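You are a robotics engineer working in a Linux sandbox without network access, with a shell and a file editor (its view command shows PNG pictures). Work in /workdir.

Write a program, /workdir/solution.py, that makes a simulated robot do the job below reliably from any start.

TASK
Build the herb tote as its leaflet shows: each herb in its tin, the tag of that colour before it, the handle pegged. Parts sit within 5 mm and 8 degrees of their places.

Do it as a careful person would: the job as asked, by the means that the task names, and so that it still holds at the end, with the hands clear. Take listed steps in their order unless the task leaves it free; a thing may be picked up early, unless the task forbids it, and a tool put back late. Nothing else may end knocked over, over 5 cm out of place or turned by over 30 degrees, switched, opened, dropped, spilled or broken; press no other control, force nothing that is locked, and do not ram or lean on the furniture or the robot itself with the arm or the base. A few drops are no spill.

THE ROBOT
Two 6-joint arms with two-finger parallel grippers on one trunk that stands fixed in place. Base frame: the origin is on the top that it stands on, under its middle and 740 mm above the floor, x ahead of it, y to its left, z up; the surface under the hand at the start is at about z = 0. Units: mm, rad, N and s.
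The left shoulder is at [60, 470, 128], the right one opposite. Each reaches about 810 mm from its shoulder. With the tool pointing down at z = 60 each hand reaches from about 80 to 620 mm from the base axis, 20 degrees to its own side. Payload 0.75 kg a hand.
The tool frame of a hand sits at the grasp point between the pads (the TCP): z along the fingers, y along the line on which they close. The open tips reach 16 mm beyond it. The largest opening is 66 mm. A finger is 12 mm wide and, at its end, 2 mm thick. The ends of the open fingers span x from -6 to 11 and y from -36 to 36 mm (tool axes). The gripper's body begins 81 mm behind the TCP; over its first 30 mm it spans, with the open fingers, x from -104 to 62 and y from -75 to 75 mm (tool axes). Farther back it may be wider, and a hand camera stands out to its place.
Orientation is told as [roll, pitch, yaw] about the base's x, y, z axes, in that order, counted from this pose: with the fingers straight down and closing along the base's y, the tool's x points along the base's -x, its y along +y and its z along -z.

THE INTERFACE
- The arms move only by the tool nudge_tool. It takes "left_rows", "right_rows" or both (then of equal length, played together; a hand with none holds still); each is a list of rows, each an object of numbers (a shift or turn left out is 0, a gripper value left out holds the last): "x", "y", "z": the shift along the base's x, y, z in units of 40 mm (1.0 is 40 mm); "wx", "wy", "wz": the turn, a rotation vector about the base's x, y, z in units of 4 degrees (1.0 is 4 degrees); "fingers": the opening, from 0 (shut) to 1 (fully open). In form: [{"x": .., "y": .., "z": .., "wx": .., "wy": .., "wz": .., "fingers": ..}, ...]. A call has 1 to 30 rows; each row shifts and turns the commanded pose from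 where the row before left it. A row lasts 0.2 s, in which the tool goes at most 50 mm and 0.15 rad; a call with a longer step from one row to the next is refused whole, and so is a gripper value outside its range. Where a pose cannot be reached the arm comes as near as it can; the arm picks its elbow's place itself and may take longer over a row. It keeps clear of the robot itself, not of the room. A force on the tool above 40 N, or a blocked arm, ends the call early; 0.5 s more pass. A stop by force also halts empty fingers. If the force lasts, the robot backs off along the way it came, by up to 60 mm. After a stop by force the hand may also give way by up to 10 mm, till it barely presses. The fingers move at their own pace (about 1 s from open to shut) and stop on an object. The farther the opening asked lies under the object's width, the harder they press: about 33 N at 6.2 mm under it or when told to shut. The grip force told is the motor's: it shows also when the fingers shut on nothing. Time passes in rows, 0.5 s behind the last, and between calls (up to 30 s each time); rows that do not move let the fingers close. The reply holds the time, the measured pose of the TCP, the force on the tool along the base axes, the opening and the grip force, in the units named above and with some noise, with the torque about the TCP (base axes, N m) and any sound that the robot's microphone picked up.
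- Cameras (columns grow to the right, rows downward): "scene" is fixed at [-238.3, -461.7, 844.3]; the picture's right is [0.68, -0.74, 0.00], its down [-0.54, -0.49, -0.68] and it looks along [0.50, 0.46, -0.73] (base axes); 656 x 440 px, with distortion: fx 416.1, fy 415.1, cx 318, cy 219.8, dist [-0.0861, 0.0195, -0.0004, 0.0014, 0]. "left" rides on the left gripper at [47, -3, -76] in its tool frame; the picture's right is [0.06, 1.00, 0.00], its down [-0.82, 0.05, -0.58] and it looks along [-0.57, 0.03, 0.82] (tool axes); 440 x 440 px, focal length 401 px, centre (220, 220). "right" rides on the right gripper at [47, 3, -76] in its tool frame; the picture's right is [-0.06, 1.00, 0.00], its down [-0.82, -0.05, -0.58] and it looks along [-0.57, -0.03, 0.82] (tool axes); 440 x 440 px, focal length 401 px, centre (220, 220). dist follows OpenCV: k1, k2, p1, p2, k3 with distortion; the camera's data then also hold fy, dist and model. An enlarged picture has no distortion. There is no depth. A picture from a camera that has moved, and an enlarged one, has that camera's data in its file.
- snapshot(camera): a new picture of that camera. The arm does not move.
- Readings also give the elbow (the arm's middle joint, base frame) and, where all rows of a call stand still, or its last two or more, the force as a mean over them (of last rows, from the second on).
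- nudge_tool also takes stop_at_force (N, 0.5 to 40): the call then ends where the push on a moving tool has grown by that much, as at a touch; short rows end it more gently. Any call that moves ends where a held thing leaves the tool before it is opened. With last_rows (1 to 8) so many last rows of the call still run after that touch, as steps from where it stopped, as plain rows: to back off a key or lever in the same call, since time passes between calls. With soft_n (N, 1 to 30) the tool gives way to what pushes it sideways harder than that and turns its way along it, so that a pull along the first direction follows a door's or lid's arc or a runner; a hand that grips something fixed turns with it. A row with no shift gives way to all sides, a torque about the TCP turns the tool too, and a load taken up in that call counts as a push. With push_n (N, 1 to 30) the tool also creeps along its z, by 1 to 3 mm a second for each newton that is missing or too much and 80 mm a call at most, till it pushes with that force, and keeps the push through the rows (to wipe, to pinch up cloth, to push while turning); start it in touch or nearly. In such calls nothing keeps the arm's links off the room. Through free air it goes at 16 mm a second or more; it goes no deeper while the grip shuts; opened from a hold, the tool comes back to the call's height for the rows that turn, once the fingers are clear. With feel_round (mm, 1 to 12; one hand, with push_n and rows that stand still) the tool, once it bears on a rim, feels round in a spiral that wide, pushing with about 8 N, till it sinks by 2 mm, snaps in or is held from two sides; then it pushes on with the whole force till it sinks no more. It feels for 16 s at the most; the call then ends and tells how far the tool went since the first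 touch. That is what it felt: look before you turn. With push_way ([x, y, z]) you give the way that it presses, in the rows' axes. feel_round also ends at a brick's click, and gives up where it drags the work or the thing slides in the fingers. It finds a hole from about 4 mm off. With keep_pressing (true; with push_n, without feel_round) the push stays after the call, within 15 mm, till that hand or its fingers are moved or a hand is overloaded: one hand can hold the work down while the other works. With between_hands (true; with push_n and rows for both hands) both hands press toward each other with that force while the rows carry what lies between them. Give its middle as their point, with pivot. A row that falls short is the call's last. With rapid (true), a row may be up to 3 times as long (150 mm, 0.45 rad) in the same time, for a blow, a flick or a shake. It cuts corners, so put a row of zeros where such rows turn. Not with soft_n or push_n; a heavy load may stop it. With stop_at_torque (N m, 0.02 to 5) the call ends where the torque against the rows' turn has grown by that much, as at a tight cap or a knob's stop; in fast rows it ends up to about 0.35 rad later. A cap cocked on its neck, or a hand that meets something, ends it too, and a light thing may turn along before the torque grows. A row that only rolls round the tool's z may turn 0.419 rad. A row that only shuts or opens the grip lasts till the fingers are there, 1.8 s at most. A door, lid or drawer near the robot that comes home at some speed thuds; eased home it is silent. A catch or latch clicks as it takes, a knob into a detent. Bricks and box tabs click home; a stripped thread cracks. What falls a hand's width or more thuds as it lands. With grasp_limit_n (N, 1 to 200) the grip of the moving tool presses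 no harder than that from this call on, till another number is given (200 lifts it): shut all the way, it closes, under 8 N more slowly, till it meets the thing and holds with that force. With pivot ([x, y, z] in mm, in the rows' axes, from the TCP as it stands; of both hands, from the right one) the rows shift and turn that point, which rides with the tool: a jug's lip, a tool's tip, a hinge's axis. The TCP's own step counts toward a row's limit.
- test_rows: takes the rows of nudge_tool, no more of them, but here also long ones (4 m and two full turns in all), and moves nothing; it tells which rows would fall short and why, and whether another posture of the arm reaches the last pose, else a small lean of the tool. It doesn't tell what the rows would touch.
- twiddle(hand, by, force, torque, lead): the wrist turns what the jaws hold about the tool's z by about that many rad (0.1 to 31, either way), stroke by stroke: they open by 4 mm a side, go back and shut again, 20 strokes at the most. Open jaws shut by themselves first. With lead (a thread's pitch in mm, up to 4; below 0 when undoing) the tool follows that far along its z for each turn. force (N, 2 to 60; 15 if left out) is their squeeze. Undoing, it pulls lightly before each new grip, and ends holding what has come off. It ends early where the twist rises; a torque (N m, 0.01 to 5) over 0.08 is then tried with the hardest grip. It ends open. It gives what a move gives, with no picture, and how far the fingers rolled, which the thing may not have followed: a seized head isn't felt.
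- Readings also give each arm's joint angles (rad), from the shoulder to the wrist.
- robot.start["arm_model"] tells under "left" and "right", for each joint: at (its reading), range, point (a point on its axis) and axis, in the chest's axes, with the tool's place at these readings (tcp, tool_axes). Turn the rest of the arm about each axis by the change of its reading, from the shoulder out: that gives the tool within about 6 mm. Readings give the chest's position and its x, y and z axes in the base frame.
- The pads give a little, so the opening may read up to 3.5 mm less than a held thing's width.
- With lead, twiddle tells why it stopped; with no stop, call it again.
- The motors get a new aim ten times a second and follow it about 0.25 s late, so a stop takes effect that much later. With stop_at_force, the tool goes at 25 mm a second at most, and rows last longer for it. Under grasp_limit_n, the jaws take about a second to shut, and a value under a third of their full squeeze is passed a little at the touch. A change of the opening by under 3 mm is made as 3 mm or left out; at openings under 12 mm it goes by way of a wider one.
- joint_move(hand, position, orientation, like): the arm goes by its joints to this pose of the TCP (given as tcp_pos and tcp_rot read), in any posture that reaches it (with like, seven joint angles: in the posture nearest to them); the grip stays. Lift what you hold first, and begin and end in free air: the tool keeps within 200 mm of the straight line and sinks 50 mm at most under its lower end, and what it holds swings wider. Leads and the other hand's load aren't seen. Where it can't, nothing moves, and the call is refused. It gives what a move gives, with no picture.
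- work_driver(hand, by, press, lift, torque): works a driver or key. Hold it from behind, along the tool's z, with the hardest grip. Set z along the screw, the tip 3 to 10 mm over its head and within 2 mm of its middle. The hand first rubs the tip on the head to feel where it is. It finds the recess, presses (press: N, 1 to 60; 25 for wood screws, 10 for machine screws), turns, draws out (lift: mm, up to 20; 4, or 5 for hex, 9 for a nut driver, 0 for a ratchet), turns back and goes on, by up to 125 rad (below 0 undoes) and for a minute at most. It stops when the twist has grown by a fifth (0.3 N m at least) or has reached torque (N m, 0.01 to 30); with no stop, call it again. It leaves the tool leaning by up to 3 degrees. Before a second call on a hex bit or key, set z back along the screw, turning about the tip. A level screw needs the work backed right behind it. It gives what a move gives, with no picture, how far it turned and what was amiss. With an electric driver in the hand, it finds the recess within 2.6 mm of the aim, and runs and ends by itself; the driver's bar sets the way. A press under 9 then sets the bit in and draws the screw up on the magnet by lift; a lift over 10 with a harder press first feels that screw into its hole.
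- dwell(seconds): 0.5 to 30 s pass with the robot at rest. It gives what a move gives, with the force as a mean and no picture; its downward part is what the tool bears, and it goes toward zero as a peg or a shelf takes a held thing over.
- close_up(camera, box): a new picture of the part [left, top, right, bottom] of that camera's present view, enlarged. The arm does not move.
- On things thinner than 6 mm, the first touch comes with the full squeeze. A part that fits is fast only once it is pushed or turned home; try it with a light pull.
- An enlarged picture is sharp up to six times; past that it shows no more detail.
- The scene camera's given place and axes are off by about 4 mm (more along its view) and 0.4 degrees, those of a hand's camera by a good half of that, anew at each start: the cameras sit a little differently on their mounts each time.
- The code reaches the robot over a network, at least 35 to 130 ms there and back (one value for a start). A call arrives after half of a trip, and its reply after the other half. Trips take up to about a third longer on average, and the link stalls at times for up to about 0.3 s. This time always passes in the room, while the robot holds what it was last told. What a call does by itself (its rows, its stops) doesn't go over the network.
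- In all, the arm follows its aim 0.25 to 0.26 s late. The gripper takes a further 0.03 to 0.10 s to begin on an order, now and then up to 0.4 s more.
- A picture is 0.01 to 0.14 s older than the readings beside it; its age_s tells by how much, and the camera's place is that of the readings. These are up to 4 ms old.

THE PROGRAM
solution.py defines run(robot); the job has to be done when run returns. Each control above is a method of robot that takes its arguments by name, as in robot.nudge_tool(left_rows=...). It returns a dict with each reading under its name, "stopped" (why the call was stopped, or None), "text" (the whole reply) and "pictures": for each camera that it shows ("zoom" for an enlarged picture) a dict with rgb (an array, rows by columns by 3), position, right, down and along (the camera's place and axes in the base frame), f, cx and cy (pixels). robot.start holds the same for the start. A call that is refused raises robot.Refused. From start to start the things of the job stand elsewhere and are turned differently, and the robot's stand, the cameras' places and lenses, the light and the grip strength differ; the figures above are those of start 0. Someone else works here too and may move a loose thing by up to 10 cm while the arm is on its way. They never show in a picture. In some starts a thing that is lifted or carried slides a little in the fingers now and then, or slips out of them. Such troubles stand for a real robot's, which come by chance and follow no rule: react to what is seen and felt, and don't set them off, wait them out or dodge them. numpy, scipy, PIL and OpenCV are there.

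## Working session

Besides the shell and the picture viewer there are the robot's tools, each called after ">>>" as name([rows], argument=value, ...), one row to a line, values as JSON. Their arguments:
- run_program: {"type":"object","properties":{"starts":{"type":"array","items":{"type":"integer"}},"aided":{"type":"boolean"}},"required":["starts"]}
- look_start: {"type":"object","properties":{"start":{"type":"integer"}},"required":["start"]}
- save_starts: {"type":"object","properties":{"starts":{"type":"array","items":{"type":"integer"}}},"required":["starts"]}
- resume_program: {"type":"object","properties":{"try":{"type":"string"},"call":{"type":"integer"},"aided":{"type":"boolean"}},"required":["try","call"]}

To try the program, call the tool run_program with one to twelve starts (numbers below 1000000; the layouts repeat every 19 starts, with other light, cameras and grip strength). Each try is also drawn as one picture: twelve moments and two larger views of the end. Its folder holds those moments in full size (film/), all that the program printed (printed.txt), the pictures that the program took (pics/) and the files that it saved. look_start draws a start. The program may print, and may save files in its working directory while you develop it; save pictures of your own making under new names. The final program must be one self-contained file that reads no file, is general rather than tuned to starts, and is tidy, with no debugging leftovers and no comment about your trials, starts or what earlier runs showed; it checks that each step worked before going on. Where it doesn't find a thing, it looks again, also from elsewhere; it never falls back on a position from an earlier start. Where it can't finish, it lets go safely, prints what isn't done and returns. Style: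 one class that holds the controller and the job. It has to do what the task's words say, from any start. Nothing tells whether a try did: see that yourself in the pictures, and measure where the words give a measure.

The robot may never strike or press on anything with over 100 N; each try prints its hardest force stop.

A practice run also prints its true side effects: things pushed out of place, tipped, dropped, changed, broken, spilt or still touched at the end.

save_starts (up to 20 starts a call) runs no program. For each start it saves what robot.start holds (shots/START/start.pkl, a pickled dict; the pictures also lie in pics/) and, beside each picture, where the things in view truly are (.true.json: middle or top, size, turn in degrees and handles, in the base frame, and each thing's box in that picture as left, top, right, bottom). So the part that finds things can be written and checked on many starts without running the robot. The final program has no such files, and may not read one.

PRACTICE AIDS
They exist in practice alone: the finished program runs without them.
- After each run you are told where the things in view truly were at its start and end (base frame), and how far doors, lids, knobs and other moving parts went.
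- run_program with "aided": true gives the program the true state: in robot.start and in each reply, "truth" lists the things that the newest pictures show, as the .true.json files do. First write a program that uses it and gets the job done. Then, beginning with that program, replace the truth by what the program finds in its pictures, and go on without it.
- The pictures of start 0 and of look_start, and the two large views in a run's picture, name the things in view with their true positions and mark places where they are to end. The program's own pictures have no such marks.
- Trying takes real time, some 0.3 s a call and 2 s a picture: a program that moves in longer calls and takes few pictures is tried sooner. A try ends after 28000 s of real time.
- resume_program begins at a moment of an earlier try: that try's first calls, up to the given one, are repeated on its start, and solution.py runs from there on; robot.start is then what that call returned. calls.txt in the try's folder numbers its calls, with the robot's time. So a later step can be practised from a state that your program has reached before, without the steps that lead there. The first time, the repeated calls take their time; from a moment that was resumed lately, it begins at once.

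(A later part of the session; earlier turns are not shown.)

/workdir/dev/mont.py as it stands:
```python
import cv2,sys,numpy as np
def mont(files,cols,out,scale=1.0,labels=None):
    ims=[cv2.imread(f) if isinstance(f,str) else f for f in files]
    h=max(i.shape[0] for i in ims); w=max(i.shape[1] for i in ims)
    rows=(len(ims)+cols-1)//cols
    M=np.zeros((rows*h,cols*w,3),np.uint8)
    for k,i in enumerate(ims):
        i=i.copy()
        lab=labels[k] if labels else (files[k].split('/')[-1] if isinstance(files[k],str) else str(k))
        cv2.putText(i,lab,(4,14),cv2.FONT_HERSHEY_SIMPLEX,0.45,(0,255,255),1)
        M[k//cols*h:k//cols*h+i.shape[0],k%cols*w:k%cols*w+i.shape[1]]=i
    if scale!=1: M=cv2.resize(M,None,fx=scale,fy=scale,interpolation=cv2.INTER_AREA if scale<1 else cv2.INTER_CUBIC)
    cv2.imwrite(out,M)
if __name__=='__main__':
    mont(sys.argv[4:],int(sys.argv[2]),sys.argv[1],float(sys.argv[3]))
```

```bash
cd /workdir; cat src/30_camera.py src/40_fit.py src/47_fallen.py; grep -n -E "TROUBLE|BUG|!!|LOST|thud" runs/033_start8[12469]/log.txt | cut -c1-170
```

```text
    # ---------------------------------------------------------------- cameras

    @staticmethod
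    def given_pose(picture):
        axes = np.array([picture["right"], picture["down"], picture["along"]], float).T
        return pose(picture["position"], Rotation.from_matrix(axes).as_matrix())

    def place_view(self, view):
        """Works out where the camera truly was."""
        view.tool = view.given
        if view.camera in HANDS:
            view.tool = self.tool(view.camera, self.motors(view.camera, view.told[view.camera]) + self.offset[view.camera])
        view.pose = view.tool @ self.mount[view.camera]

    def look(self, camera, window=None):
        """A picture without distortion: all that the camera sees, or an enlarged window of it."""
        height, width = self.lens[camera]["rgb"].shape[:2]
        window = [0, 0, width, height] if window is None else [int(round(edge)) for edge in window]
        picture = self.call("close_up", camera=camera, box=window)["pictures"]["zoom"]
        if camera in HANDS:
            self.told[camera] = self.given_pose(picture) @ inverse(self.given_mount[camera])
            self.read[camera] = self.motors(camera, self.told[camera])
        return self.view_of(camera, picture)

    def view_of(self, camera, picture):
        """A picture's lens, with the camera and the arms as they stand now."""
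        view = Record(camera=camera, rgb=np.ascontiguousarray(picture["rgb"], np.uint8), focal=picture["f"],
                      size=np.array(picture["rgb"].shape[1::-1]), centre=np.array([picture["cx"], picture["cy"]]) - 0.5,
                      given=self.given_pose(picture), told=dict(self.told), width=dict(self.width))
        self.place_view(view)
        return view

    def look_at(self, camera, points, border=1.08):
        """An enlarged picture round some points, or None where the camera can't have them in view."""
        whole = self.view_of(camera, self.lens[camera])
        pixels, size = self.project(whole, points), whole.size
        if ((pixels > 0) & (pixels < size)).all(1).mean() < 0.1:
            return None
        low, high = np.clip(pixels.min(0), 0, size), np.clip(pixels.max(0), 0, size)
        half = size / 2 * np.clip(((high - low) / size).max() * border, 1 / 6, 1)
        middle = np.clip((low + high) / 2, half, size - half)
        return self.look(camera, np.r_[middle - half, middle + half])

    @staticmethod
    def project(view, points):
        local = (points - view.pose[:3, 3]) @ view.pose[:3, :3]
        return local[..., :2] / np.maximum(local[..., 2:], 1.0) * view.focal + view.centre

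    @staticmethod
    def rays(view, pixels):
        return np.c_[(pixels - view.centre) / view.focal, np.ones(len(pixels))] @ view.pose[:3, :3].T

    def aiming(self, hand, eyes, targets, rolls):
        """Joint angles that put the hand's camera at the eyes, facing the targets."""
        along = unit(np.asarray(targets, float) - eyes)
        outward = unit((eyes - SHOULDER[hand]) * [1, 1, 0])
        right = unit(np.cross(-outward - Z, along))
        axes = np.stack([right, np.cross(along, right), along], -1) @ about(Z, rolls)
        return self.solve(hand, pose(eyes, axes) @ inverse(self.mount[hand]))

    def vantages(self, hand, target, near, far, count=5000):
        """Free postures in which the hand's camera faces a spot."""
        ways = unit(self.random.normal(size=(count, 3)))
        ways[:, 2] = np.abs(ways[:, 2])
        eyes = target + ways * self.random.uniform(near, far, (count, 1))
        q = self.aiming(hand, eyes, target, self.random.uniform(-np.pi, np.pi, count))
        q = q[(self.leeway(hand, q) > 0.1) & (q[:, 4] > 0.55) & (np.abs(q[:, 0] + 0.3 * SIDE[hand]) < 1.6)][:160]
        return q[self.clearance(hand, q, self.obstacles(hand), hand_balls(FULL_OPENING), 36) > 35] if len(q) else q


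    # ---------------------------------------------------------------- measuring parts by their edges

    def blockers(self, view, without=()):
        """All that may stand between a camera and what it looks at."""
        arms = [entry for hand in HANDS
                for entry in self.arm_solids(hand, self.motors(hand, view.told[hand]) + self.offset[hand],
                                             view.width[hand])]
        world = gather(arms + self.fixed_solids() + self.part_solids(without) + [("room", np.eye(4), self.leaflet)])
        world.planes[(world.planes @ np.r_[view.pose[:3, 3], 1]).max(1) < 12, :, 3] = 1e6
        return world

    def tones(self, view):
        """The picture as logarithms of brightness and of two colour ratios."""
        if not hasattr(view, "tones"):
            view.tones = cv2.transform(np.log(view.rgb * self.gain[view.camera] + np.float32(12)),
                                       np.array([[0.25, 0.5, 0.25], [1, -1, 0], [0, -1, 1]]))
        return view.tones

    @staticmethod
    def edges_of(model, frame, eye):
        """Points on a part's edges and outline as seen from an eye, and the edges' directions."""
        local = apply(inverse(frame), eye)
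        edges, (z, radius) = [model.edges], model.outline.T
        for side in (1, -1):
            angle = np.arctan2(local[1], local[0]) + side * np.arccos(np.minimum(radius / np.hypot(*local[:2]), 1))
            edges.append(np.c_[radius * np.cos(angle), radius * np.sin(angle), z, np.outer(np.ones(len(z)), Z)])
        edges = np.vstack(edges)
        return apply(frame, edges[:, :3]), edges[:, 3:] @ frame[:3, :3].T

    def edges_seen(self, model, frame, view, world):
        """The points on a part's edges that a view shows, with the directions along and across the edges."""
        eye = view.pose[:3, 3]
        points, along = self.edges_of(model, frame, eye)
        pixels, sight = self.project(view, points), points - eye
        across = np.cross(unit(sight), along)
        seen = np.flatnonzero(((pixels > 3) & (pixels < view.size - 4)).all(1)
                              & (np.linalg.norm(across, axis=1) > 0.15) & (sight @ view.pose[:3, 2] > 40))
        if len(seen):
            seen = seen[~hidden(model.bulk, apply(inverse(frame), eye), apply(inverse(frame), points[seen]),
                                1.2 if len(model.outline) else 0.3)]
            seen = seen[~hidden(world, eye, points[seen], 0.3)]
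        return points[seen], along[seen], unit(across[seen])

    def edge_marks(self, model, frame, view, world, reach):
        """For points on a part's edges: where across them, within reach, the picture changes, and how much."""
        points, along, across = self.edges_seen(model, frame, view, world)
        if len(points) < 4:
            return None
        sight = points - view.pose[:3, 3]
        grain = np.median(np.linalg.norm(sight, axis=1)) / view.focal
        step = max(reach / 24, 0.5 * grain)
        half = max(round(reach / step), 4) + 3
        offsets = np.arange(-half, half + 1) * step
        picture = cv2.GaussianBlur(self.tones(view), (0, 0), max(0.6, 0.8 * step / grain))
        spots = self.project(view, points[:, None, None] + offsets[:, None, None] * across[:, None, None]
                             + np.array([[-1.2], [0], [1.2]]) * along[:, None, None]).astype(np.float32)
        profile = cv2.remap(picture, spots.reshape(len(points), -1, 2), None, cv2.INTER_LINEAR,
                            borderMode=cv2.BORDER_REPLICATE).reshape(len(points), -1, 3, 3).mean(2)
        change = np.linalg.norm((profile[:, 4:] - profile[:, :-4]) * (1, 1.3, 1.3), axis=-1)
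        before, here, after = change[:, :-2], change[:, 1:-1], change[:, 2:]
        strength = np.where((here > before) & (here >= after), here ** 2 / (here ** 2 + 0.06 ** 2), 0)
        strength *= np.sqrt(here / (here + 0.15))
        places = offsets[3:-3] + step * (after - before) / np.maximum(2 * (2 * here - before - after), 1e-6)
        best = np.argsort(-strength, axis=1)[:, :6]
        return Record(points=points, across=across, grain=np.full(len(points), grain),
                      places=np.take_along_axis(places, best, 1), strength=np.take_along_axis(strength, best, 1),
                      turns=np.cross(sight, across) @ view.pose[:3, :2])

    @staticmethod
    def mark_fit(marks, shifts, blur):
        """How well each of an edge point's marks agrees with that point shifted across its edge."""
        width = np.hypot(blur, 0.8 * marks.grain)[:, None]
        return marks.strength * np.exp(-0.5 * ((marks.places - shifts[..., None]) / width) ** 2)

    def best_shift(self, marks, slopes, reach, caution):
        """Tries many poses, given in units of their doubt, for the one that meets the most edges."""
        chosen = self.random.permutation(len(slopes))[:500]
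        marks, slopes = chosen_rows(marks, chosen), slopes[chosen]
        grid = np.linspace(-1.5 * reach, 1.5 * reach, 121)
        tries = self.random.normal(size=(2000, slopes.shape[1])) * np.linspace(0, 1.3, 2000)[:, None]
        scale = np.sqrt((slopes ** 2).mean(0)) + 1e-6
        for blur in np.geomspace(max(reach / 7, 0.7), 0.7, 4):
            table = self.mark_fit(marks, grid[:, None], blur).max(-1)
            table[[0, -1]] = table.mean(0)
            cells = np.clip((tries @ slopes.T - grid[0]) / (grid[1] - grid[0]) + 0.5, 0, 120).astype(np.int16)
            score = table[cells, np.arange(len(slopes))].mean(1) - caution * (tries ** 2).sum(1)
            leaders = tries[np.argsort(-score)[:30]]
            shake = self.random.normal(size=(900, len(scale))) * np.minimum(0.45 * blur / scale, 0.5)
            tries = np.vstack([leaders, np.tile(leaders, (30, 1)) + shake])
        return leaders[0]

    def fit(self, bodies, views, worlds=None):
        """Fits the poses of parts to the edges in pictures, and notes how well these bear each one out.

        A body has a model, a pose, a name, and its doubt: a pivot and a 6 x 6 matrix of likely steps about it.
        """
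        worlds = worlds or [[self.blockers(view, [body.name]) for view in views] for body in bodies]
        count, views = 6 * len(bodies), [Record(**{**vars(view), "tones": self.tones(view)}) for view in views]
        starts, eyes = [body.pose for body in bodies], [view.pose for view in views]
        values, mixed = np.zeros(count + 2 * len(views)), len({view.camera for view in views}) > 1
        wobble = [np.hypot(AIM_DOUBT, mixed * 1.2 / np.linalg.norm(eye[:3, 3] - bodies[0].pivot)) for eye in eyes]
        for stage in range(3):
            found, searches = [], []
            for b, body in enumerate(bodies):
                turns = skew(apply(body.pose, body.model.corners) - body.pivot) @ body.doubt[3:]
                sweep = np.linalg.norm(body.doubt[:3]) + 0.7 * np.linalg.norm(turns, axis=(1, 2)).mean()
                reach = np.clip(1.5 * sweep, 4, 25) if stage == 0 else 4.0 - stage
                for v, view in enumerate(views):
                    marks = self.edge_marks(body.model, body.pose, view, worlds[b][v], reach)
                    if marks:
                        marks.slopes = np.zeros((len(marks.points), len(values)))
                        marks.slopes[:, 6 * b:6 * b + 6] = np.c_[
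                            marks.across, np.cross(marks.points - body.pivot, marks.across)] @ body.doubt
                        marks.slopes[:, count + 2 * v:count + 2 * v + 2] = -wobble[v] * marks.turns
                        marks.view, marks.body = np.full((2, len(marks.points)), [[v], [b]])
                        found.append(marks)
                body.support, body.seen = 0.0, 0
                searches.append((slice(6 * b, 6 * b + 6), reach, 0.003))
            if not found:
                return None
            marks, origin = joined(found), values * (stage > 0)
            aims = [(slice(k, k + 2), 4.0, 0.015) for k in range(count, len(values), 2) if mixed and len(views) < 15]
            for columns, reach, caution in aims * (len(bodies) > 1) + searches + aims if stage == 0 else ():
                own, values[columns] = chosen_rows(marks, marks.slopes[:, columns].any(1)), 0
                if len(own.points):
                    own.places = own.places - (own.slopes @ values)[:, None]
                    values[columns] = self.best_shift(own, own.slopes[:, columns], reach, caution + 1.5 / len(own.points))
            for blur in ((1.2, 0.9), (0.9, 0.7, 0.5, 0.5), (0.5, 0.4, 0.4))[stage]:
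                agreement = self.mark_fit(marks, marks.slopes @ (values - origin), blur)
                wanted = np.take_along_axis(marks.places, agreement.argmax(1)[:, None], 1)[:, 0]
                weighted = marks.slopes.T * agreement.max(1) / (0.7 ** 2 + (2 * marks.grain) ** 2)
                certainty = weighted @ marks.slopes + np.eye(len(values))
                values = np.linalg.solve(certainty, weighted @ (wanted + marks.slopes @ origin))
            for b, body in enumerate(bodies):
                body.pose = moved(pose(body.pivot), body.doubt @ values[6 * b:6 * b + 6]) @ pose(-body.pivot) @ starts[b]
            for v, view in enumerate(views):
                view.pose = eyes[v] @ pose(rotation=spin(np.r_[wobble[v] * values[count + 2 * v:][:2], 0]))
        agreement = self.mark_fit(marks, marks.slopes @ (values - origin), 0.5).max(1)
        for b, body in enumerate(bodies):
            if (marks.body == b).any():
                body.support, body.seen = agreement[marks.body == b].mean(), (marks.body == b).sum()
        return Record(marks=marks, views=views, agreement=agreement, covariance=np.linalg.inv(certainty))

    # ---------------------------------------------------------------- finding a part that has fallen

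    def presence(self, name, views):
        """For a grid above the table: how strongly pictures tell for a part's being at each spot, or against it.

        Its colour counts for little in front of a known thing of like colour.
        """
        colours = SHAPES[kind_of(name)].colours
        family = set(WOODS if set(WOODS).intersection(colours) else colours)
        unlike = [other for other, part in self.parts.items() if other == name or not family.intersection(part.shape.colours)]
        like = gather(self.part_solids(unlike) + [("room", np.eye(4), solid) for solid in self.room[len(OUTSKIRTS):]])
        size = tuple(((TABLE_HIGH - TABLE_LOW) / VOXEL).astype(int) + 1)
        sums = np.zeros((2, int(300 / VOXEL)) + size[::-1], np.float32)
        for view in views:
            spots, eye = self.spots_seen(view, 3, 0), view.pose[:3, 3]
            known, alike = (burial(world, eye, spots.reshape(-1, 3), -1.5).reshape(spots.shape[:2])
                            for world in (self.blockers(view, [name]), like))
            alike = (alike > 0) | ((spots[..., :2] < TABLE_LOW) | (spots[..., :2] > TABLE_HIGH)).any(-1)
            ground, alike = (cv2.resize(np.float32(picture), view.size, interpolation=cv2.INTER_NEAREST)
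                             for picture in (known * eye[2], alike))
            signs = np.where(self.shows(view, colours), 1 - 0.6 * alike, -1)
< truncated lines 235-1014 >
...None hardest press of base, trunk or arm so far: 47 N
runs/033_start89/log.txt:1658:2349  249   !! nudge_tool None hardest press of base, trunk or arm so far: 47 N
runs/033_start89/log.txt:1659:2350  249   !! nudge_tool None hardest press of base, trunk or arm so far: 47 N
runs/033_start89/log.txt:1660:2351  249   !! nudge_tool None hardest press of base, trunk or arm so far: 47 N
runs/033_start89/log.txt:1661:2352  249   !! nudge_tool None hardest press of base, trunk or arm so far: 47 N
runs/033_start89/log.txt:1662:2353  249    !! nudge_tool None hardest press of base, trunk or arm so far: 47 N
runs/033_start89/log.txt:1665:2355  249   !! nudge_tool None hardest press of base, trunk or arm so far: 47 N
runs/033_start89/log.txt:1666:2356  249    !! nudge_tool None hardest press of base, trunk or arm so far: 47 N
runs/033_start89/log.txt:1669:2358  249    !! nudge_tool None hardest press of base, trunk or arm so far: 47 N
runs/033_start89/log.txt:1670:2359  249    !! nudge_tool None hardest press of base, trunk or arm so far: 47 N
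runs/033_start89/log.txt:1671:2360  249    !! nudge_tool None hardest press of base, trunk or arm so far: 47 N
runs/033_start89/log.txt:1672:2361  249    !! nudge_tool None hardest press of base, trunk or arm so far: 47 N
runs/033_start89/log.txt:1674:2362  249   !! nudge_tool None hardest press of base, trunk or arm so far: 47 N
runs/033_start89/log.txt:1675:2363  249   !! nudge_tool None hardest press of base, trunk or arm so far: 47 N
runs/033_start89/log.txt:1676:2364  249   !! nudge_tool None hardest press of base, trunk or arm so far: 47 N
runs/033_start89/log.txt:1678:2365  249    !! nudge_tool None hardest press of base, trunk or arm so far: 47 N
runs/033_start89/log.txt:1680:2366  249   !! nudge_tool None hardest press of base, trunk or arm so far: 47 N
runs/033_start89/log.txt:1682:2367  249   !! nudge_tool None hardest press of base, trunk or arm so far: 47 N
runs/033_start89/log.txt:1684:2368  249   !! nudge_tool None hardest press of base, trunk or arm so far: 47 N
runs/033_start89/log.txt:1685:2371  249    !! nudge_tool None hardest press of base, trunk or arm so far: 47 N
runs/033_start89/log.txt:1686:2372  249    !! nudge_tool None hardest press of base, trunk or arm so far: 47 N
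runs/033_start89/log.txt:1690:2374  250    !! nudge_tool None hardest press of base, trunk or arm so far: 47 N
runs/033_start89/log.txt:1692:2378  250     !! nudge_tool None hardest press of base, trunk or arm so far: 47 N
runs/033_start89/log.txt:1693:2379  250     !! nudge_tool None hardest press of base, trunk or arm so far: 47 N
runs/033_start89/log.txt:1694:2381  250     !! nudge_tool None hardest press of base, trunk or arm so far: 47 N
runs/033_start89/log.txt:1697:2383  251    !! nudge_tool None hardest press of base, trunk or arm so far: 47 N
runs/033_start89/log.txt:1698:2384  251     !! nudge_tool None hardest press of base, trunk or arm so far: 47 N
runs/033_start89/log.txt:1699:2385  251     !! nudge_tool None hardest press of base, trunk or arm so far: 47 N
runs/033_start89/log.txt:1700:2386  251     !! nudge_tool None hardest press of base, trunk or arm so far: 47 N
runs/033_start89/log.txt:1701:2387  251     !! nudge_tool None hardest press of base, trunk or arm so far: 47 N
runs/033_start89/log.txt:1702:2388  251     !! nudge_tool None hardest press of base, trunk or arm so far: 47 N
runs/033_start89/log.txt:1703:2389  251     !! nudge_tool None hardest press of base, trunk or arm so far: 47 N
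runs/033_start89/log.txt:1704:2390  251     !! nudge_tool None hardest press of base, trunk or arm so far: 47 N
runs/033_start89/log.txt:1705:2391  251     !! nudge_tool None hardest press of base, trunk or arm so far: 47 N
runs/033_start89/log.txt:1706:2392  251     !! nudge_tool None hardest press of base, trunk or arm so far: 47 N
runs/033_start89/log.txt:1708:2393  251    !! nudge_tool None hardest press of base, trunk or arm so far: 47 N
runs/033_start89/log.txt:1712:2397  252    !! nudge_tool None hardest press of base, trunk or arm so far: 47 N
runs/033_start89/log.txt:1713:2398  252    !! nudge_tool None hardest press of base, trunk or arm so far: 47 N
runs/033_start89/log.txt:1714:2399  252    !! nudge_tool None hardest press of base, trunk or arm so far: 47 N
runs/033_start89/log.txt:1719:2403  252    !! nudge_tool None hardest press of base, trunk or arm so far: 47 N
runs/033_start89/log.txt:1720:2404  252    !! nudge_tool None hardest press of base, trunk or arm so far: 47 N
runs/033_start89/log.txt:1722:2405  252    !! nudge_tool None hardest press of base, trunk or arm so far: 47 N
runs/033_start89/log.txt:1724:2409  253   !! nudge_tool None hardest press of base, trunk or arm so far: 47 N
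runs/033_start89/log.txt:1725:2410  253   !! nudge_tool None hardest press of base, trunk or arm so far: 47 N
runs/033_start89/log.txt:1726:2411  253   !! nudge_tool None hardest press of base, trunk or arm so far: 47 N
runs/033_start89/log.txt:1732:2416  254   !! nudge_tool None hardest press of base, trunk or arm so far: 47 N
runs/033_start89/log.txt:1733:2417  254   !! nudge_tool None hardest press of base, trunk or arm so far: 47 N
runs/033_start89/log.txt:1738:2421  255   !! nudge_tool None hardest press of base, trunk or arm so far: 47 N
runs/033_start89/log.txt:1739:2422  255   !! nudge_tool None hardest press of base, trunk or arm so far: 47 N
runs/033_start89/log.txt:1744:2424  257   !! nudge_tool None hardest press of base, trunk or arm so far: 47 N
runs/033_start89/log.txt:1746:2425  257   !! nudge_tool None hardest press of base, trunk or arm so far: 47 N
runs/033_start89/log.txt:1747:2426  257   !! nudge_tool None hardest press of base, trunk or arm so far: 47 N
runs/033_start89/log.txt:1748:2427  257   !! nudge_tool None hardest press of base, trunk or arm so far: 47 N
runs/033_start89/log.txt:1751:2429  257   !! nudge_tool None hardest press of base, trunk or arm so far: 47 N
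runs/033_start89/log.txt:1752:2430  257    !! nudge_tool None hardest press of base, trunk or arm so far: 47 N
runs/033_start89/log.txt:1755:2432  257    !! nudge_tool None hardest press of base, trunk or arm so far: 47 N
runs/033_start89/log.txt:1756:2433  257    !! nudge_tool None hardest press of base, trunk or arm so far: 47 N
runs/033_start89/log.txt:1758:2434  257   !! nudge_tool None hardest press of base, trunk or arm so far: 47 N
runs/033_start89/log.txt:1759:2435  257   !! nudge_tool None hardest press of base, trunk or arm so far: 47 N
runs/033_start89/log.txt:1760:2436  257   !! nudge_tool None hardest press of base, trunk or arm so far: 47 N
runs/033_start89/log.txt:1762:2437  257    !! nudge_tool None hardest press of base, trunk or arm so far: 47 N
runs/033_start89/log.txt:1763:2438  257    !! nudge_tool None hardest press of base, trunk or arm so far: 47 N
runs/033_start89/log.txt:1764:2439  257    !! nudge_tool None hardest press of base, trunk or arm so far: 47 N
runs/033_start89/log.txt:1766:2440  257   !! nudge_tool None hardest press of base, trunk or arm so far: 47 N
runs/033_start89/log.txt:1768:2441  257   !! nudge_tool None hardest press of base, trunk or arm so far: 47 N
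runs/033_start89/log.txt:1770:2442  257   !! nudge_tool None hardest press of base, trunk or arm so far: 47 N
runs/033_start89/log.txt:1771:2445  257    !! nudge_tool None hardest press of base, trunk or arm so far: 47 N
runs/033_start89/log.txt:1772:2446  257    !! nudge_tool None hardest press of base, trunk or arm so far: 47 N
runs/033_start89/log.txt:1773:2448  257    !! nudge_tool None hardest press of base, trunk or arm so far: 47 N
runs/033_start89/log.txt:1774:2449  257    !! nudge_tool None hardest press of base, trunk or arm so far: 47 N
runs/033_start89/log.txt:1778:2451  258    !! nudge_tool None hardest press of base, trunk or arm so far: 47 N
runs/033_start89/log.txt:1780:2455  258     !! nudge_tool None hardest press of base, trunk or arm so far: 47 N
runs/033_start89/log.txt:1781:2456  258     !! nudge_tool None hardest press of base, trunk or arm so far: 47 N
runs/033_start89/log.txt:1782:2458  258     !! nudge_tool None hardest press of base, trunk or arm so far: 47 N
runs/033_start89/log.txt:1783:2460  258     !! nudge_tool None hardest press of base, trunk or arm so far: 47 N
runs/033_start89/log.txt:1784:2461  258     !! nudge_tool None hardest press of base, trunk or arm so far: 47 N
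runs/033_start89/log.txt:1787:2463  259    !! nudge_tool None hardest press of base, trunk or arm so far: 47 N
runs/033_start89/log.txt:1789:2464  259    !! nudge_tool None hardest press of base, trunk or arm so far: 47 N
runs/033_start89/log.txt:1793:2468  260    !! nudge_tool None hardest press of base, trunk or arm so far: 47 N
runs/033_start89/log.txt:1794:2469  260    !! nudge_tool None hardest press of base, trunk or arm so far: 47 N
runs/033_start89/log.txt:1795:2470  260    !! nudge_tool None hardest press of base, trunk or arm so far: 47 N
runs/033_start89/log.txt:1800:2474  260    !! nudge_tool None hardest press of base, trunk or arm so far: 47 N
runs/033_start89/log.txt:1801:2475  260    !! nudge_tool None hardest press of base, trunk or arm so far: 47 N
runs/033_start89/log.txt:1803:2476  260    !! nudge_tool None hardest press of base, trunk or arm so far: 47 N
runs/033_start89/log.txt:1805:2480  261   !! nudge_tool None hardest press of base, trunk or arm so far: 47 N
runs/033_start89/log.txt:1806:2481  261   !! nudge_tool None hardest press of base, trunk or arm so far: 47 N
runs/033_start89/log.txt:1807:2482  261   !! nudge_tool None hardest press of base, trunk or arm so far: 47 N
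runs/033_start89/log.txt:1814:2487  262   !! nudge_tool None hardest press of base, trunk or arm so far: 47 N
runs/033_start89/log.txt:1815:2489  262   !! nudge_tool None hardest press of base, trunk or arm so far: 47 N
runs/033_start89/log.txt:1816:2490  262   !! nudge_tool None hardest press of base, trunk or arm so far: 47 N
runs/033_start89/log.txt:1822:2494  264   !! nudge_tool None hardest press of base, trunk or arm so far: 47 N
runs/033_start89/log.txt:1823:2496  264   !! nudge_tool None hardest press of base, trunk or arm so far: 47 N
runs/033_start89/log.txt:1824:2497  264   !! nudge_tool None hardest press of base, trunk or arm so far: 47 N
runs/033_start89/log.txt:1825:2499  264   !! nudge_tool None hardest press of base, trunk or arm so far: 47 N
runs/033_start89/log.txt:1826:2500  264   !! nudge_tool None hardest press of base, trunk or arm so far: 47 N
runs/033_start89/log.txt:1831:2505  265   !! nudge_tool None hardest press of base, trunk or arm so far: 47 N
runs/033_start89/log.txt:1832:2507  265   !! nudge_tool None hardest press of base, trunk or arm so far: 47 N
runs/033_start89/log.txt:1833:2509  265   !! nudge_tool None hardest press of base, trunk or arm so far: 47 N
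runs/033_start89/log.txt:1834:2510  265   !! nudge_tool None hardest press of base, trunk or arm so far: 47 N
runs/033_start89/log.txt:1835:2512  265   !! nudge_tool None hardest press of base, trunk or arm so far: 47 N
runs/033_start89/log.txt:1836:2513  265   !! nudge_tool None hardest press of base, trunk or arm so far: 47 N
runs/033_start89/log.txt:1837:2514  265   !! nudge_tool None hardest press of base, trunk or arm so far: 47 N
runs/033_start89/log.txt:1838:2515  265   !! nudge_tool None hardest press of base, trunk or arm so far: 47 N
runs/033_start89/log.txt:1839:2517  265   !! nudge_tool None hardest press of base, trunk or arm so far: 47 N
runs/033_start89/log.txt:1840:2519  266   !! nudge_tool None hardest press of base, trunk or arm so far: 47 N
runs/033_start89/log.txt:1841:2520  266   !! nudge_tool None hardest press of base, trunk or arm so far: 47 N
runs/033_start89/log.txt:1842:2522  266   !! nudge_tool None hardest press of base, trunk or arm so far: 47 N
runs/033_start89/log.txt:1843:2523  266   !! nudge_tool None hardest press of base, trunk or arm so far: 47 N
runs/033_start89/log.txt:1848:2525  267   !! nudge_tool None hardest press of base, trunk or arm so far: 47 N
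runs/033_start89/log.txt:1849:2526  267   !! nudge_tool None hardest press of base, trunk or arm so far: 47 N
runs/033_start89/log.txt:1850:2528  267   !! nudge_tool None hardest press of base, trunk or arm so far: 47 N
runs/033_start89/log.txt:1851:2529  267   !! nudge_tool None hardest press of base, trunk or arm so far: 47 N
runs/033_start89/log.txt:1852:2531  267   !! nudge_tool None hardest press of base, trunk or arm so far: 47 N
runs/033_start89/log.txt:1853:2532  267   !! nudge_tool None hardest press of base, trunk or arm so far: 47 N
runs/033_start89/log.txt:1854:2533  267   !! nudge_tool None hardest press of base, trunk or arm so far: 47 N
runs/033_start89/log.txt:1855:2535  267   !! nudge_tool None hardest press of base, trunk or arm so far: 47 N
runs/033_start89/log.txt:1856:2536  267   !! nudge_tool None hardest press of base, trunk or arm so far: 47 N
runs/033_start89/log.txt:1857:2537  267   !! nudge_tool None hardest press of base, trunk or arm so far: 47 N
runs/033_start89/log.txt:1858:2538  267   !! nudge_tool None hardest press of base, trunk or arm so far: 47 N
runs/033_start89/log.txt:1859:2540  267   !! nudge_tool None hardest press of base, trunk or arm so far: 47 N
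runs/033_start89/log.txt:1860:2542  267   !! nudge_tool None hardest press of base, trunk or arm so far: 47 N
runs/033_start89/log.txt:1861:2544  267   !! nudge_tool None hardest press of base, trunk or arm so far: 47 N
runs/033_start89/log.txt:1862:2545  267   !! nudge_tool None hardest press of base, trunk or arm so far: 47 N
runs/033_start89/log.txt:1867:2547  269   !! nudge_tool None hardest press of base, trunk or arm so far: 47 N
runs/033_start89/log.txt:1868:2548  269   !! nudge_tool None hardest press of base, trunk or arm so far: 47 N
runs/033_start89/log.txt:1869:2550  269   !! nudge_tool None hardest press of base, trunk or arm so far: 47 N
runs/033_start89/log.txt:1870:2552  269   !! nudge_tool None hardest press of base, trunk or arm so far: 47 N
runs/033_start89/log.txt:1871:2553  269   !! nudge_tool None hardest press of base, trunk or arm so far: 47 N
runs/033_start89/log.txt:1876:2556  270   !! nudge_tool None hardest press of base, trunk or arm so far: 47 N
runs/033_start89/log.txt:1877:2557  270   !! nudge_tool None hardest press of base, trunk or arm so far: 47 N
runs/033_start89/log.txt:1882:2562  270   !! nudge_tool None hardest press of base, trunk or arm so far: 47 N
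runs/033_start89/log.txt:1883:2563  270   !! nudge_tool None hardest press of base, trunk or arm so far: 47 N
runs/033_start89/log.txt:1884:2565  270   !! nudge_tool None hardest press of base, trunk or arm so far: 47 N
runs/033_start89/log.txt:1889:2567  272  !! nudge_tool None hardest press of base, trunk or arm so far: 47 N
runs/033_start89/log.txt:1890:2568  272  !! nudge_tool None hardest press of base, trunk or arm so far: 47 N
runs/033_start89/log.txt:1891:2569  272  !! nudge_tool None hardest press of base, trunk or arm so far: 47 N
```

```bash
cd /workdir; cat dev/harness.py dev/scripts/b.py dev/dm.py dev/pic.py
```

```text
# ==================================================================== development harness
import os, pickle, time, traceback
np.set_printoptions(precision=1, suppress=True, linewidth=250)
START = int(os.getcwd().split('start')[-1].split('_')[0]) if 'start' in os.getcwd() else -1


def fmt(v):
    if isinstance(v, (float, np.floating)): return f'{v:.2f}'
    if isinstance(v, np.ndarray): return str(v[:3, 3]) if v.shape == (4, 4) else str(v) if v.size <= 6 else f'<{v.shape}>'
    if isinstance(v, Record): return ''
    if isinstance(v, (list, tuple)): return ','.join(v) if v and all(isinstance(x, str) for x in v) else f'#{len(v)}'
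    return str(v)


class Dev(ToteBuilder):
    calls, depth, shots, truth, pictures, patience = 0, 0, 0, None, True, 8

    def say(s, *a):
        with open('log.txt', 'a') as f: print(f'{s.calls:4d} {time.process_time():4.0f} ' + ' ' * s.depth, *a, file=f)

    def call(s, name, **k):
        r = s.dropping(k)
        if r: return r
        r = super().call(name, **k); s.calls += 1; s.reply = r
        for t in r.get('truth') or (): vars(s).setdefault('seen_true', []).append(t)
        if r.get('truth'): s.truth = r['truth']
        for h in HANDS if 'left_joint angles' in r else ():
            d = np.delete(r[h + '_joint angles'], 2) - s.read[h]
            if getattr(s, 'signs', None) is None: s.signs = {}
            if np.abs(np.abs(np.delete(r[h + '_joint angles'], 2))[[0, 3, 5]] - np.abs(s.read[h])[[0, 3, 5]]).max() > 0.05: s.say('JOINTS', h, r[h + '_joint angles'], s.read[h].round(3).tolist())
        odd = [l for l in r['text'].split('\n') if l.strip() and not l.startswith(('left_', 'right_', 'chest', 'time', 'stops so far')) and 'joints allow' not in l]
        if name != 'close_up' and (r.get('stopped') or odd): s.say('!!', name, r.get('stopped'), ' | '.join(odd)[:300])
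        return r

    drop_in = None

    def dropping(s, k):
        """Dev only: opens the fingers a little at a chosen row, to practise the recovery."""
        for h in s.held:
            rows = k.get(h + '_rows')
            if rows and 'x' in rows[0] and s.drop_in is not None and len(s.held) == 1:
                if s.drop_in < len(rows):
                    rows = rows[:s.drop_in + 3]; rows[s.drop_in]['fingers'] = min(1.0, (s.width[h] + 7) / 66); s.drop_in = None
                    s.say('DROP', s.held[h].name, s.middle(s.held[h].name))
                    s.call('nudge_tool', **{h + '_rows': rows + [{}, {}]})
                    return dict(s.call('nudge_tool', **{h + '_rows': [{'fingers': 0.0}, {}]}), stopped='dropped')
                s.drop_in -= len(rows)

    def slim(s, views): return [Record(**{k: (cv2.imencode('.jpg', v, [1, 97, cv2.IMWRITE_JPEG_SAMPLING_FACTOR, cv2.IMWRITE_JPEG_SAMPLING_FACTOR_444])[1] if k == 'rgb' else v) for k, v in vars(w).items() if k in ('camera', 'rgb', 'focal', 'size', 'centre', 'given', 'told', 'width', 'tool', 'pose')}) for w in views]

    def store(s, label, *more):
        os.makedirs('dumps', exist_ok=True)
        state = {k: v for k, v in vars(s).items() if k not in ('robot', 'reply', 'lens', 'parts', 'mishaps')}
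        state['parts'] = {n: Record(pose=p.pose) for n, p in s.parts.items()}
        pickle.dump((state, *more), open(f'dumps/{label}.pkl', 'wb'))

    def keep(s, label):
        pickle.dump({k: v for k, v in vars(s).items() if k not in ('robot', 'reply', 'mishaps')}, open(f'ck_{label.replace(" ", "_")}.pkl', 'wb')); s.say('CHECKPOINT', label, s.calls)

    @classmethod
    def load_from(cls, robot, path):
        s = object.__new__(cls); vars(s).update(pickle.load(open(path, 'rb'))); s.robot = robot; s.depth = s.trouble_count = 0; s.bold = False; vars(s).setdefault("fallen", {}); vars(s).setdefault("setbacks", {h: [] for h in HANDS}); s.mishaps = (RuntimeError, ValueError, LookupError, robot.Refused)
        for n, p in s.parts.items(): p.shape = SHAPES[kind_of(n)]
        return s

    def fit(s, bodies, views, worlds=None):
        before = [b.pose for b in bodies]
        r = super().fit(bodies, views, worlds)
        if worlds is None and hasattr(s, 'stocked') and not hasattr(views[0], 'refit'):
            for v in r.views if r else (): v.refit = True
            s.shots += 1
            s.say(f'fit#{s.shots}', ''.join(v.camera[0] for v in views), ' '.join(
                f'[{b.name} s{b.support:.2f} n{b.seen} d{step_between(p @ pose(b.model.middle), b.pose @ pose(b.model.middle)) * np.repeat([1, 57.3], 3)}]' for b, p in zip(bodies, before)))
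            if r and s.pictures:
                ims = []
                for k, v in enumerate(r.views):
                    sc = 440 / v.rgb.shape[0]; im = cv2.resize(v.rgb[..., ::-1], None, fx=sc, fy=sc); m = r.marks.view == k
                    pts = np.zeros((0, 3)); 
                    for p, a in zip((s.project(v, r.marks.points[m]) + .5) * sc, r.agreement[m]): cv2.circle(im, (int(p[0]), int(p[1])), 1, (0, 255, 0) if a > .3 else (0, 0, 255), -1)
                    ims.append(im)
                os.makedirs('dbg', exist_ok=True); cv2.imwrite(f'dbg/{s.shots:03d}.jpg', np.hstack(ims), [1, 85])
        return r

    dump = ()

    def measure(s, names, views):
        if names[0] in s.dump:
            os.makedirs('dumps', exist_ok=True)
            state = {k: v for k, v in vars(s).items() if k not in ('robot', 'reply', 'lens', 'parts', 'mishaps')}
            state['parts'] = {n: Record(pose=p.pose) for n, p in s.parts.items()}
            slim = [Record(**{k: (cv2.imencode('.png', v)[1] if k == 'rgb' else v) for k, v in vars(w).items() if k in ('camera', 'rgb', 'focal', 'size', 'centre', 'given', 'told', 'width', 'tool', 'pose')}) for w in views]
            pickle.dump((state, names, slim), open(f'dumps/{s.shots + 1:03d}.pkl', 'wb'))
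        return super().measure(names, views)

    def find(s, name, views, centre=None, radius=0, anyhow=False):
        if anyhow and (name not in TAGS or radius != 20) or name == 'peg 2' and not hasattr(s, 'stocked'):
            s.store(f'find{s.calls}_{name.replace(" ", "_")}', name, s.slim(views), centre)
        r = super().find(name, views, centre, radius, anyhow)
        s.say('find', name, r, *([s.middle(name), 'up', s.where(name)[2, :3]] if r else [])); return r

    def lose(s, name): s.say('LOST', name, s.middle(name)); super().lose(name)

    def set_fingers(s, hand, opening, squeeze=200):
        c = s.calls; super().set_fingers(hand, opening, squeeze)
        if s.calls > c and opening < 66: s.say('fingers', hand, round(float(opening), 1), '->', s.width[hand], s.reply[hand + '_finger_force'])

    def advance(s, hand, goal, way):
        r = super().advance(hand, goal, way)
        s.say(f'advance short {r:.1f} err', step_between(goal, s.tool(hand)) * np.repeat([1, 57.3], 3), 'F', np.array(s.reply.get(hand + '_contact_force', 0)), 'w', s.width[hand]); return r

    def peck(s, hand, tool, spots, back, within):
        super().peck(hand, tool, spots, back, within)
        s.say('peck', *(apply(s.tool(hand), spots) - apply(tool, spots)), 'F', np.array(s.reply[hand + '_contact_force']))

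    def attempt(s, action, name):
        def watched(name):
            try: action(name)
            except (ValueError, LookupError, s.robot.Refused): s.say('BUG', traceback.format_exc()); print('BUG'); raise
        ok = super().attempt(watched, name)
        if not ok:
            s.say('TROUBLE', name, s.troubles[name]); s.trouble_count = getattr(s, 'trouble_count', 0) + 1
            if s.trouble_count < 7: print(s.calls, name, s.troubles[name])
            if s.trouble_count >= s.patience: raise SystemError('patience')
        elif action == s.install: s.keep(name)
        return ok

    def colour_shares(s, name, views):
        r = super().colour_shares(name, views); s.say('shares', name, r if r is None else f'{r[0]:.2f} {r.max():.2f} {r.mean():.2f}'); return r

    def plan(s, name, goal):
        c = super().plan(name, goal)
        s.say('plan', name, f'give {int(s.bold)}', (round(float(c.cost), 1), [f"{h} w{g.width:.0f} k{getattr(g, 'skew', 0)} at{apply(g.tool, np.array([2.5, 0, 11])).round()} z{g.tool[:3, 2]}" for h, g in c.steps])); return c

    def travel(s, hand, q):
        ok = super().travel(hand, q)
        if not ok: s.say('travel failed', hand, np.round(q, 2).tolist(), 'clear', s.clearance(hand, np.array([s.joints(hand), q]), s.obstacles(hand), hand_balls(s.width[hand], s.load(hand))))
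        return ok


def traced(name, short=False):
    def method(s, *a, **k):
        if not short: s.say('>', name, *map(fmt, a))
        s.depth += 1
        try: r = getattr(super(Dev, s), name)(*a, **k)
        finally: s.depth -= 1
        if short: s.say(name, *map(fmt, a[:1]), '=', fmt(r) if not isinstance(r, tuple) else ' '.join(map(fmt, r)))
        elif r is not None and not isinstance(r, Record): s.say('<', name, fmt(r))
        return r
    setattr(Dev, name, method)


for name_ in ('locate', 'pick', 'hand_over', 'put', 'insert', 'thread', 'let_go', 'is_home', 'set_down', 'even_out', 'shuffle', 'pair_up', 'stopover'): traced(name_)
for name_ in ('settle', 'misfit', 'line_up'): traced(name_, True)


def begin(robot, args):
    if args and args[0].endswith('.pkl'): return Dev.load_from(robot, '/workdir/runs/' + args[0])
    s = Dev(robot); s.take_stock(); s.stocked = True; s.keep('stock'); return s


def attempt(s, f, *a):
    try: f(*a); return True
    except RuntimeError as e: s.say('TROUBLE', e); print(*a, e)
    except Exception: s.say(traceback.format_exc()); print(traceback.format_exc()[-500:])


def run(robot):
    args = ARGS
    try:
        s = begin(robot, args)
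        for names in STEPS:
            if not s.do_step(names) or names[0] in args: break
        else: s.say('FINAL'); s.do_step([name for name in TAGS + PEGS if not s.stays(name)])
        for hand in HANDS: s.rest(hand)
        print('left:', [n for n in PLACES if n not in s.built][:3], s.calls)
    except SystemError: print('gave up', s.calls)
    except Exception: print(traceback.format_exc()[-500:])
import sys, cv2, numpy as np
# dm.py RUN out N N N ... : stack dbg pictures
run, out, *ns = sys.argv[1:]
ims = [cv2.imread(f'/workdir/runs/{run}/dbg/{int(n):03d}.jpg') for n in ns]
w = max(i.shape[1] for i in ims)
ims = [np.pad(i, ((0, 0), (0, w - i.shape[1]), (0, 0))) for i in ims]
im = np.vstack(ims); s = min(1, 2000 / w)
cv2.imwrite(f'/workdir/view/{out}.png', cv2.resize(im, None, fx=s, fy=s, interpolation=cv2.INTER_AREA))
import sys,glob,os
sys.path.insert(0,'/workdir/dev')
from mont import mont
# pic.py RUN FROM TO cols scale : pictures between my call numbers
run,a,b=sys.argv[1],int(sys.argv[2]),int(sys.argv[3])
p=sorted(glob.glob(f'/workdir/runs/{run}/pics/*zoom.png'),key=lambda f:int(os.path.basename(f).split('_')[0]))
c=[int(l.split()[0]) for l in open(f'/workdir/runs/{run}/calls.txt') if 'close_up' in l]
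pairs=[(n,f) for n,f in zip(c[-len(p):],p) if a<=n<=b]
import cv2
ims=[cv2.imread(f) for _,f in pairs]; ims=[i[:, (i.shape[1]-440)//2:][:, :440] if i.shape[0]==440 else i for i in ims]
mont(ims,int(sys.argv[4]),'/workdir/view/a.png',float(sys.argv[5]),[str(n) for n,_ in pairs]); print(len(pairs))
```

```bash
cd /workdir; for d in runs/03[23]_*; do echo $d $(grep -m1 "hardest press" $d/log.txt | cut -c1-110) $(grep "hardest press" $d/log.txt | tail -1 | grep -o "[0-9]* N"); done; n=$(grep -n -m1 "hardest press" runs/033_start89/log.txt | cut -d: -f1); sed -n "$((n-40)),$((n+25))p" runs/033_start89/log.txt | cut -c1-200
```

```text
runs/032_start57
runs/032_start58
runs/032_start59
runs/032_start60
runs/032_start61
runs/032_start63
runs/032_start66
runs/032_start68
runs/032_start70
runs/032_start73
runs/032_start74
runs/032_start75
runs/033_start77
runs/033_start80
runs/033_start81
runs/033_start82
runs/033_start83
runs/033_start84
runs/033_start85
runs/033_start86
runs/033_start88
runs/033_start89 1524 173 !! nudge_tool None the right wrist leant on something, up to 45 N | hardest press of base, trunk N 47 N
runs/033_start90
runs/033_start91
1477  167    !! nudge_tool None the right wrist leant on something, up to 20 N
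1478  167     !! nudge_tool None the right wrist leant on something, up to 11 N
1479  167     !! nudge_tool None the right wrist leant on something, up to 12 N
1480  167     !! nudge_tool None the right wrist leant on something, up to 11 N
1481  167     !! nudge_tool None the right wrist leant on something, up to 6 N
1482  167     !! nudge_tool None the right wrist leant on something, up to 11 N
1483  167     !! nudge_tool None the right wrist leant on something, up to 12 N
1484  167     !! nudge_tool None the right wrist leant on something, up to 12 N
1485  167     !! nudge_tool None the right wrist leant on something, up to 15 N
1486  167     !! nudge_tool None the right wrist leant on something, up to 18 N
1486  167    settle right = 0.84
1487  167    !! nudge_tool None the right wrist leant on something, up to 23 N
1487  167    peck [0.6 1.1 4.9] [-0.9  1.1  2. ] F [-2.9 -4.9  7.4]
1488  167    !! nudge_tool None the right wrist leant on something, up to 22 N
1489  167     !! nudge_tool None the right wrist leant on something, up to 12 N
1491  167     !! nudge_tool None the right wrist leant on something, up to 4 N
1492  167     !! nudge_tool None the right wrist leant on something, up to 7 N
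1493  167     !! nudge_tool None the right wrist leant on something, up to 9 N
1494  167     !! nudge_tool None the right wrist leant on something, up to 11 N
1495  167     !! nudge_tool None the right wrist leant on something, up to 10 N
1496  167     !! nudge_tool None the right wrist leant on something, up to 10 N
1497  167     !! nudge_tool None the right wrist leant on something, up to 11 N
1497  167    settle right = 0.70
1498  167    !! nudge_tool None the right wrist leant on something, up to 18 N
1498  167    peck [-2.9  3.7  4.1] [-2.   3.7  2.2] F [-2.5 -4.7  6.2]
1498  167   < insert False
1498  167   > insert slat 2 right  1
1499  167    !! nudge_tool None the right wrist leant on something, up to 18 N
1501  167    settle right = 1.68
1510  168     fit#157 slrlll [slat 2 s0.75 n849 d[-0.8  0.1 -1.1 -0.7  0.   0.3]] [board 1 s0.71 n749 d[ 0.7  0.1  0.2 -0.  -0.   0.3]] [board 2 s0.33 n360 d[ 1.7 -5.2  0.1  2.6  0.4  0.1]] [floor s0.
1510  170     fit#158 slrlll [slat 2 s0.74 n848 d[-0.1  0.1  0.  -0.   0.  -0. ]] [board 1 s0.71 n747 d[-0.1  0.1  0.   0.  -0.   0. ]] [board 2 s0.49 n345 d[ 0.3 -0.7  0.1  0.2 -0.1 -0. ]] [floor s0.
1510  170    line_up slat 2 = 7.06
1511  170    settle right = 1.74
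1520  171     fit#159 slrlll [slat 2 s0.72 n813 d[ 0.6  2.   2.1  0.4 -0.3 -0.3]] [board 1 s0.71 n805 d[-0.3 -0.1 -0.2  0.1  0.1 -0.2]] [board 2 s0.51 n419 d[-0.5 -1.5  0.5  0.1 -0.1  0. ]] [floor s0.
1520  173     fit#160 slrlll [slat 2 s0.72 n822 d[ 0.2  0.1  0.5 -0.1  0.   0. ]] [board 1 s0.70 n804 d[ 0.1  0.   0.1 -0.   0.  -0. ]] [board 2 s0.54 n420 d[-0.  -0.4  0.   0.1 -0.  -0. ]] [floor s0.
1520  173    line_up slat 2 = 2.48
1521  173    !! nudge_tool None the right wrist leant on something, up to 13 N
1522  173     !! nudge_tool None the right wrist leant on something, up to 20 N
1523  173     !! nudge_tool None the right wrist leant on something, up to 29 N
1523  173    settle right = 5.63
1524  173    !! nudge_tool None the right wrist leant on something, up to 45 N | hardest press of base, trunk or arm so far: 45 N
1524  173    peck [ 0.9  7.5 25.2] [3.3 8.1 9.6] F [-4.  -9.1 17.7]
1525  173    !! nudge_tool None the right wrist leant on something, up to 46 N | hardest press of base, trunk or arm so far: 46 N
1526  173     !! nudge_tool None the right wrist leant on something, up to 35 N | hardest press of base, trunk or arm so far: 46 N
1527  173     !! nudge_tool None the right wrist leant on something, up to 30 N | hardest press of base, trunk or arm so far: 46 N
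1528  173     !! nudge_tool None the right wrist leant on something, up to 38 N | hardest press of base, trunk or arm so far: 46 N
1529  173     !! nudge_tool None the right wrist leant on something, up to 37 N | hardest press of base, trunk or arm so far: 46 N
1530  173     !! nudge_tool None the right wrist leant on something, up to 36 N | hardest press of base, trunk or arm so far: 46 N
1531  173     !! nudge_tool None the right wrist leant on something, up to 32 N | hardest press of base, trunk or arm so far: 46 N
1532  173     !! nudge_tool None the right wrist leant on something, up to 36 N | hardest press of base, trunk or arm so far: 46 N
1533  173     !! nudge_tool None the right wrist leant on something, up to 39 N | hardest press of base, trunk or arm so far: 46 N
1534  173     !! nudge_tool None the right wrist leant on something, up to 39 N | hardest press of base, trunk or arm so far: 46 N
1534  173    settle right = 1.00
1535  173    !! nudge_tool stopped in row 5 (right hand): the arm was blocked (hand on something outside); the commanded pose is now the measured one the right wrist leant on something, up to 47 N | h
1535  173    peck [0.8 3.1 9.5] [0.4 3.1 6.2] F [1.1 0.9 0.7]
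1536  173    !! nudge_tool None the right wrist leant on something, up to 14 N | hardest press of base, trunk or arm so far: 47 N
1537  173     !! nudge_tool None the right wrist leant on something, up to 13 N | hardest press of base, trunk or arm so far: 47 N
1538  173     !! nudge_tool None the right wrist leant on something, up to 12 N | hardest press of base, trunk or arm so far: 47 N
1539  173     !! nudge_tool None the right wrist leant on something, up to 14 N | hardest press of base, trunk or arm so far: 47 N
1540  173     !! nudge_tool None the right wrist leant on something, up to 14 N | hardest press of base, trunk or arm so far: 47 N
1541  173     !! nudge_tool None the right wrist leant on something, up to 16 N | hardest press of base, trunk or arm so far: 47 N
1542  173     !! nudge_tool None the right wrist leant on something, up to 18 N | hardest press of base, trunk or arm so far: 47 N
1543  173     !! nudge_tool None the right wrist leant on something, up to 19 N | hardest press of base, trunk or arm so far: 47 N
1544  174     !! nudge_tool None the right wrist leant on something, up to 22 N | hardest press of base, trunk or arm so far: 47 N
1545  174     !! nudge_tool None the right wrist leant on something, up to 22 N | hardest press of base, trunk or arm so far: 47 N
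1545  174    settle right = 1.25
```

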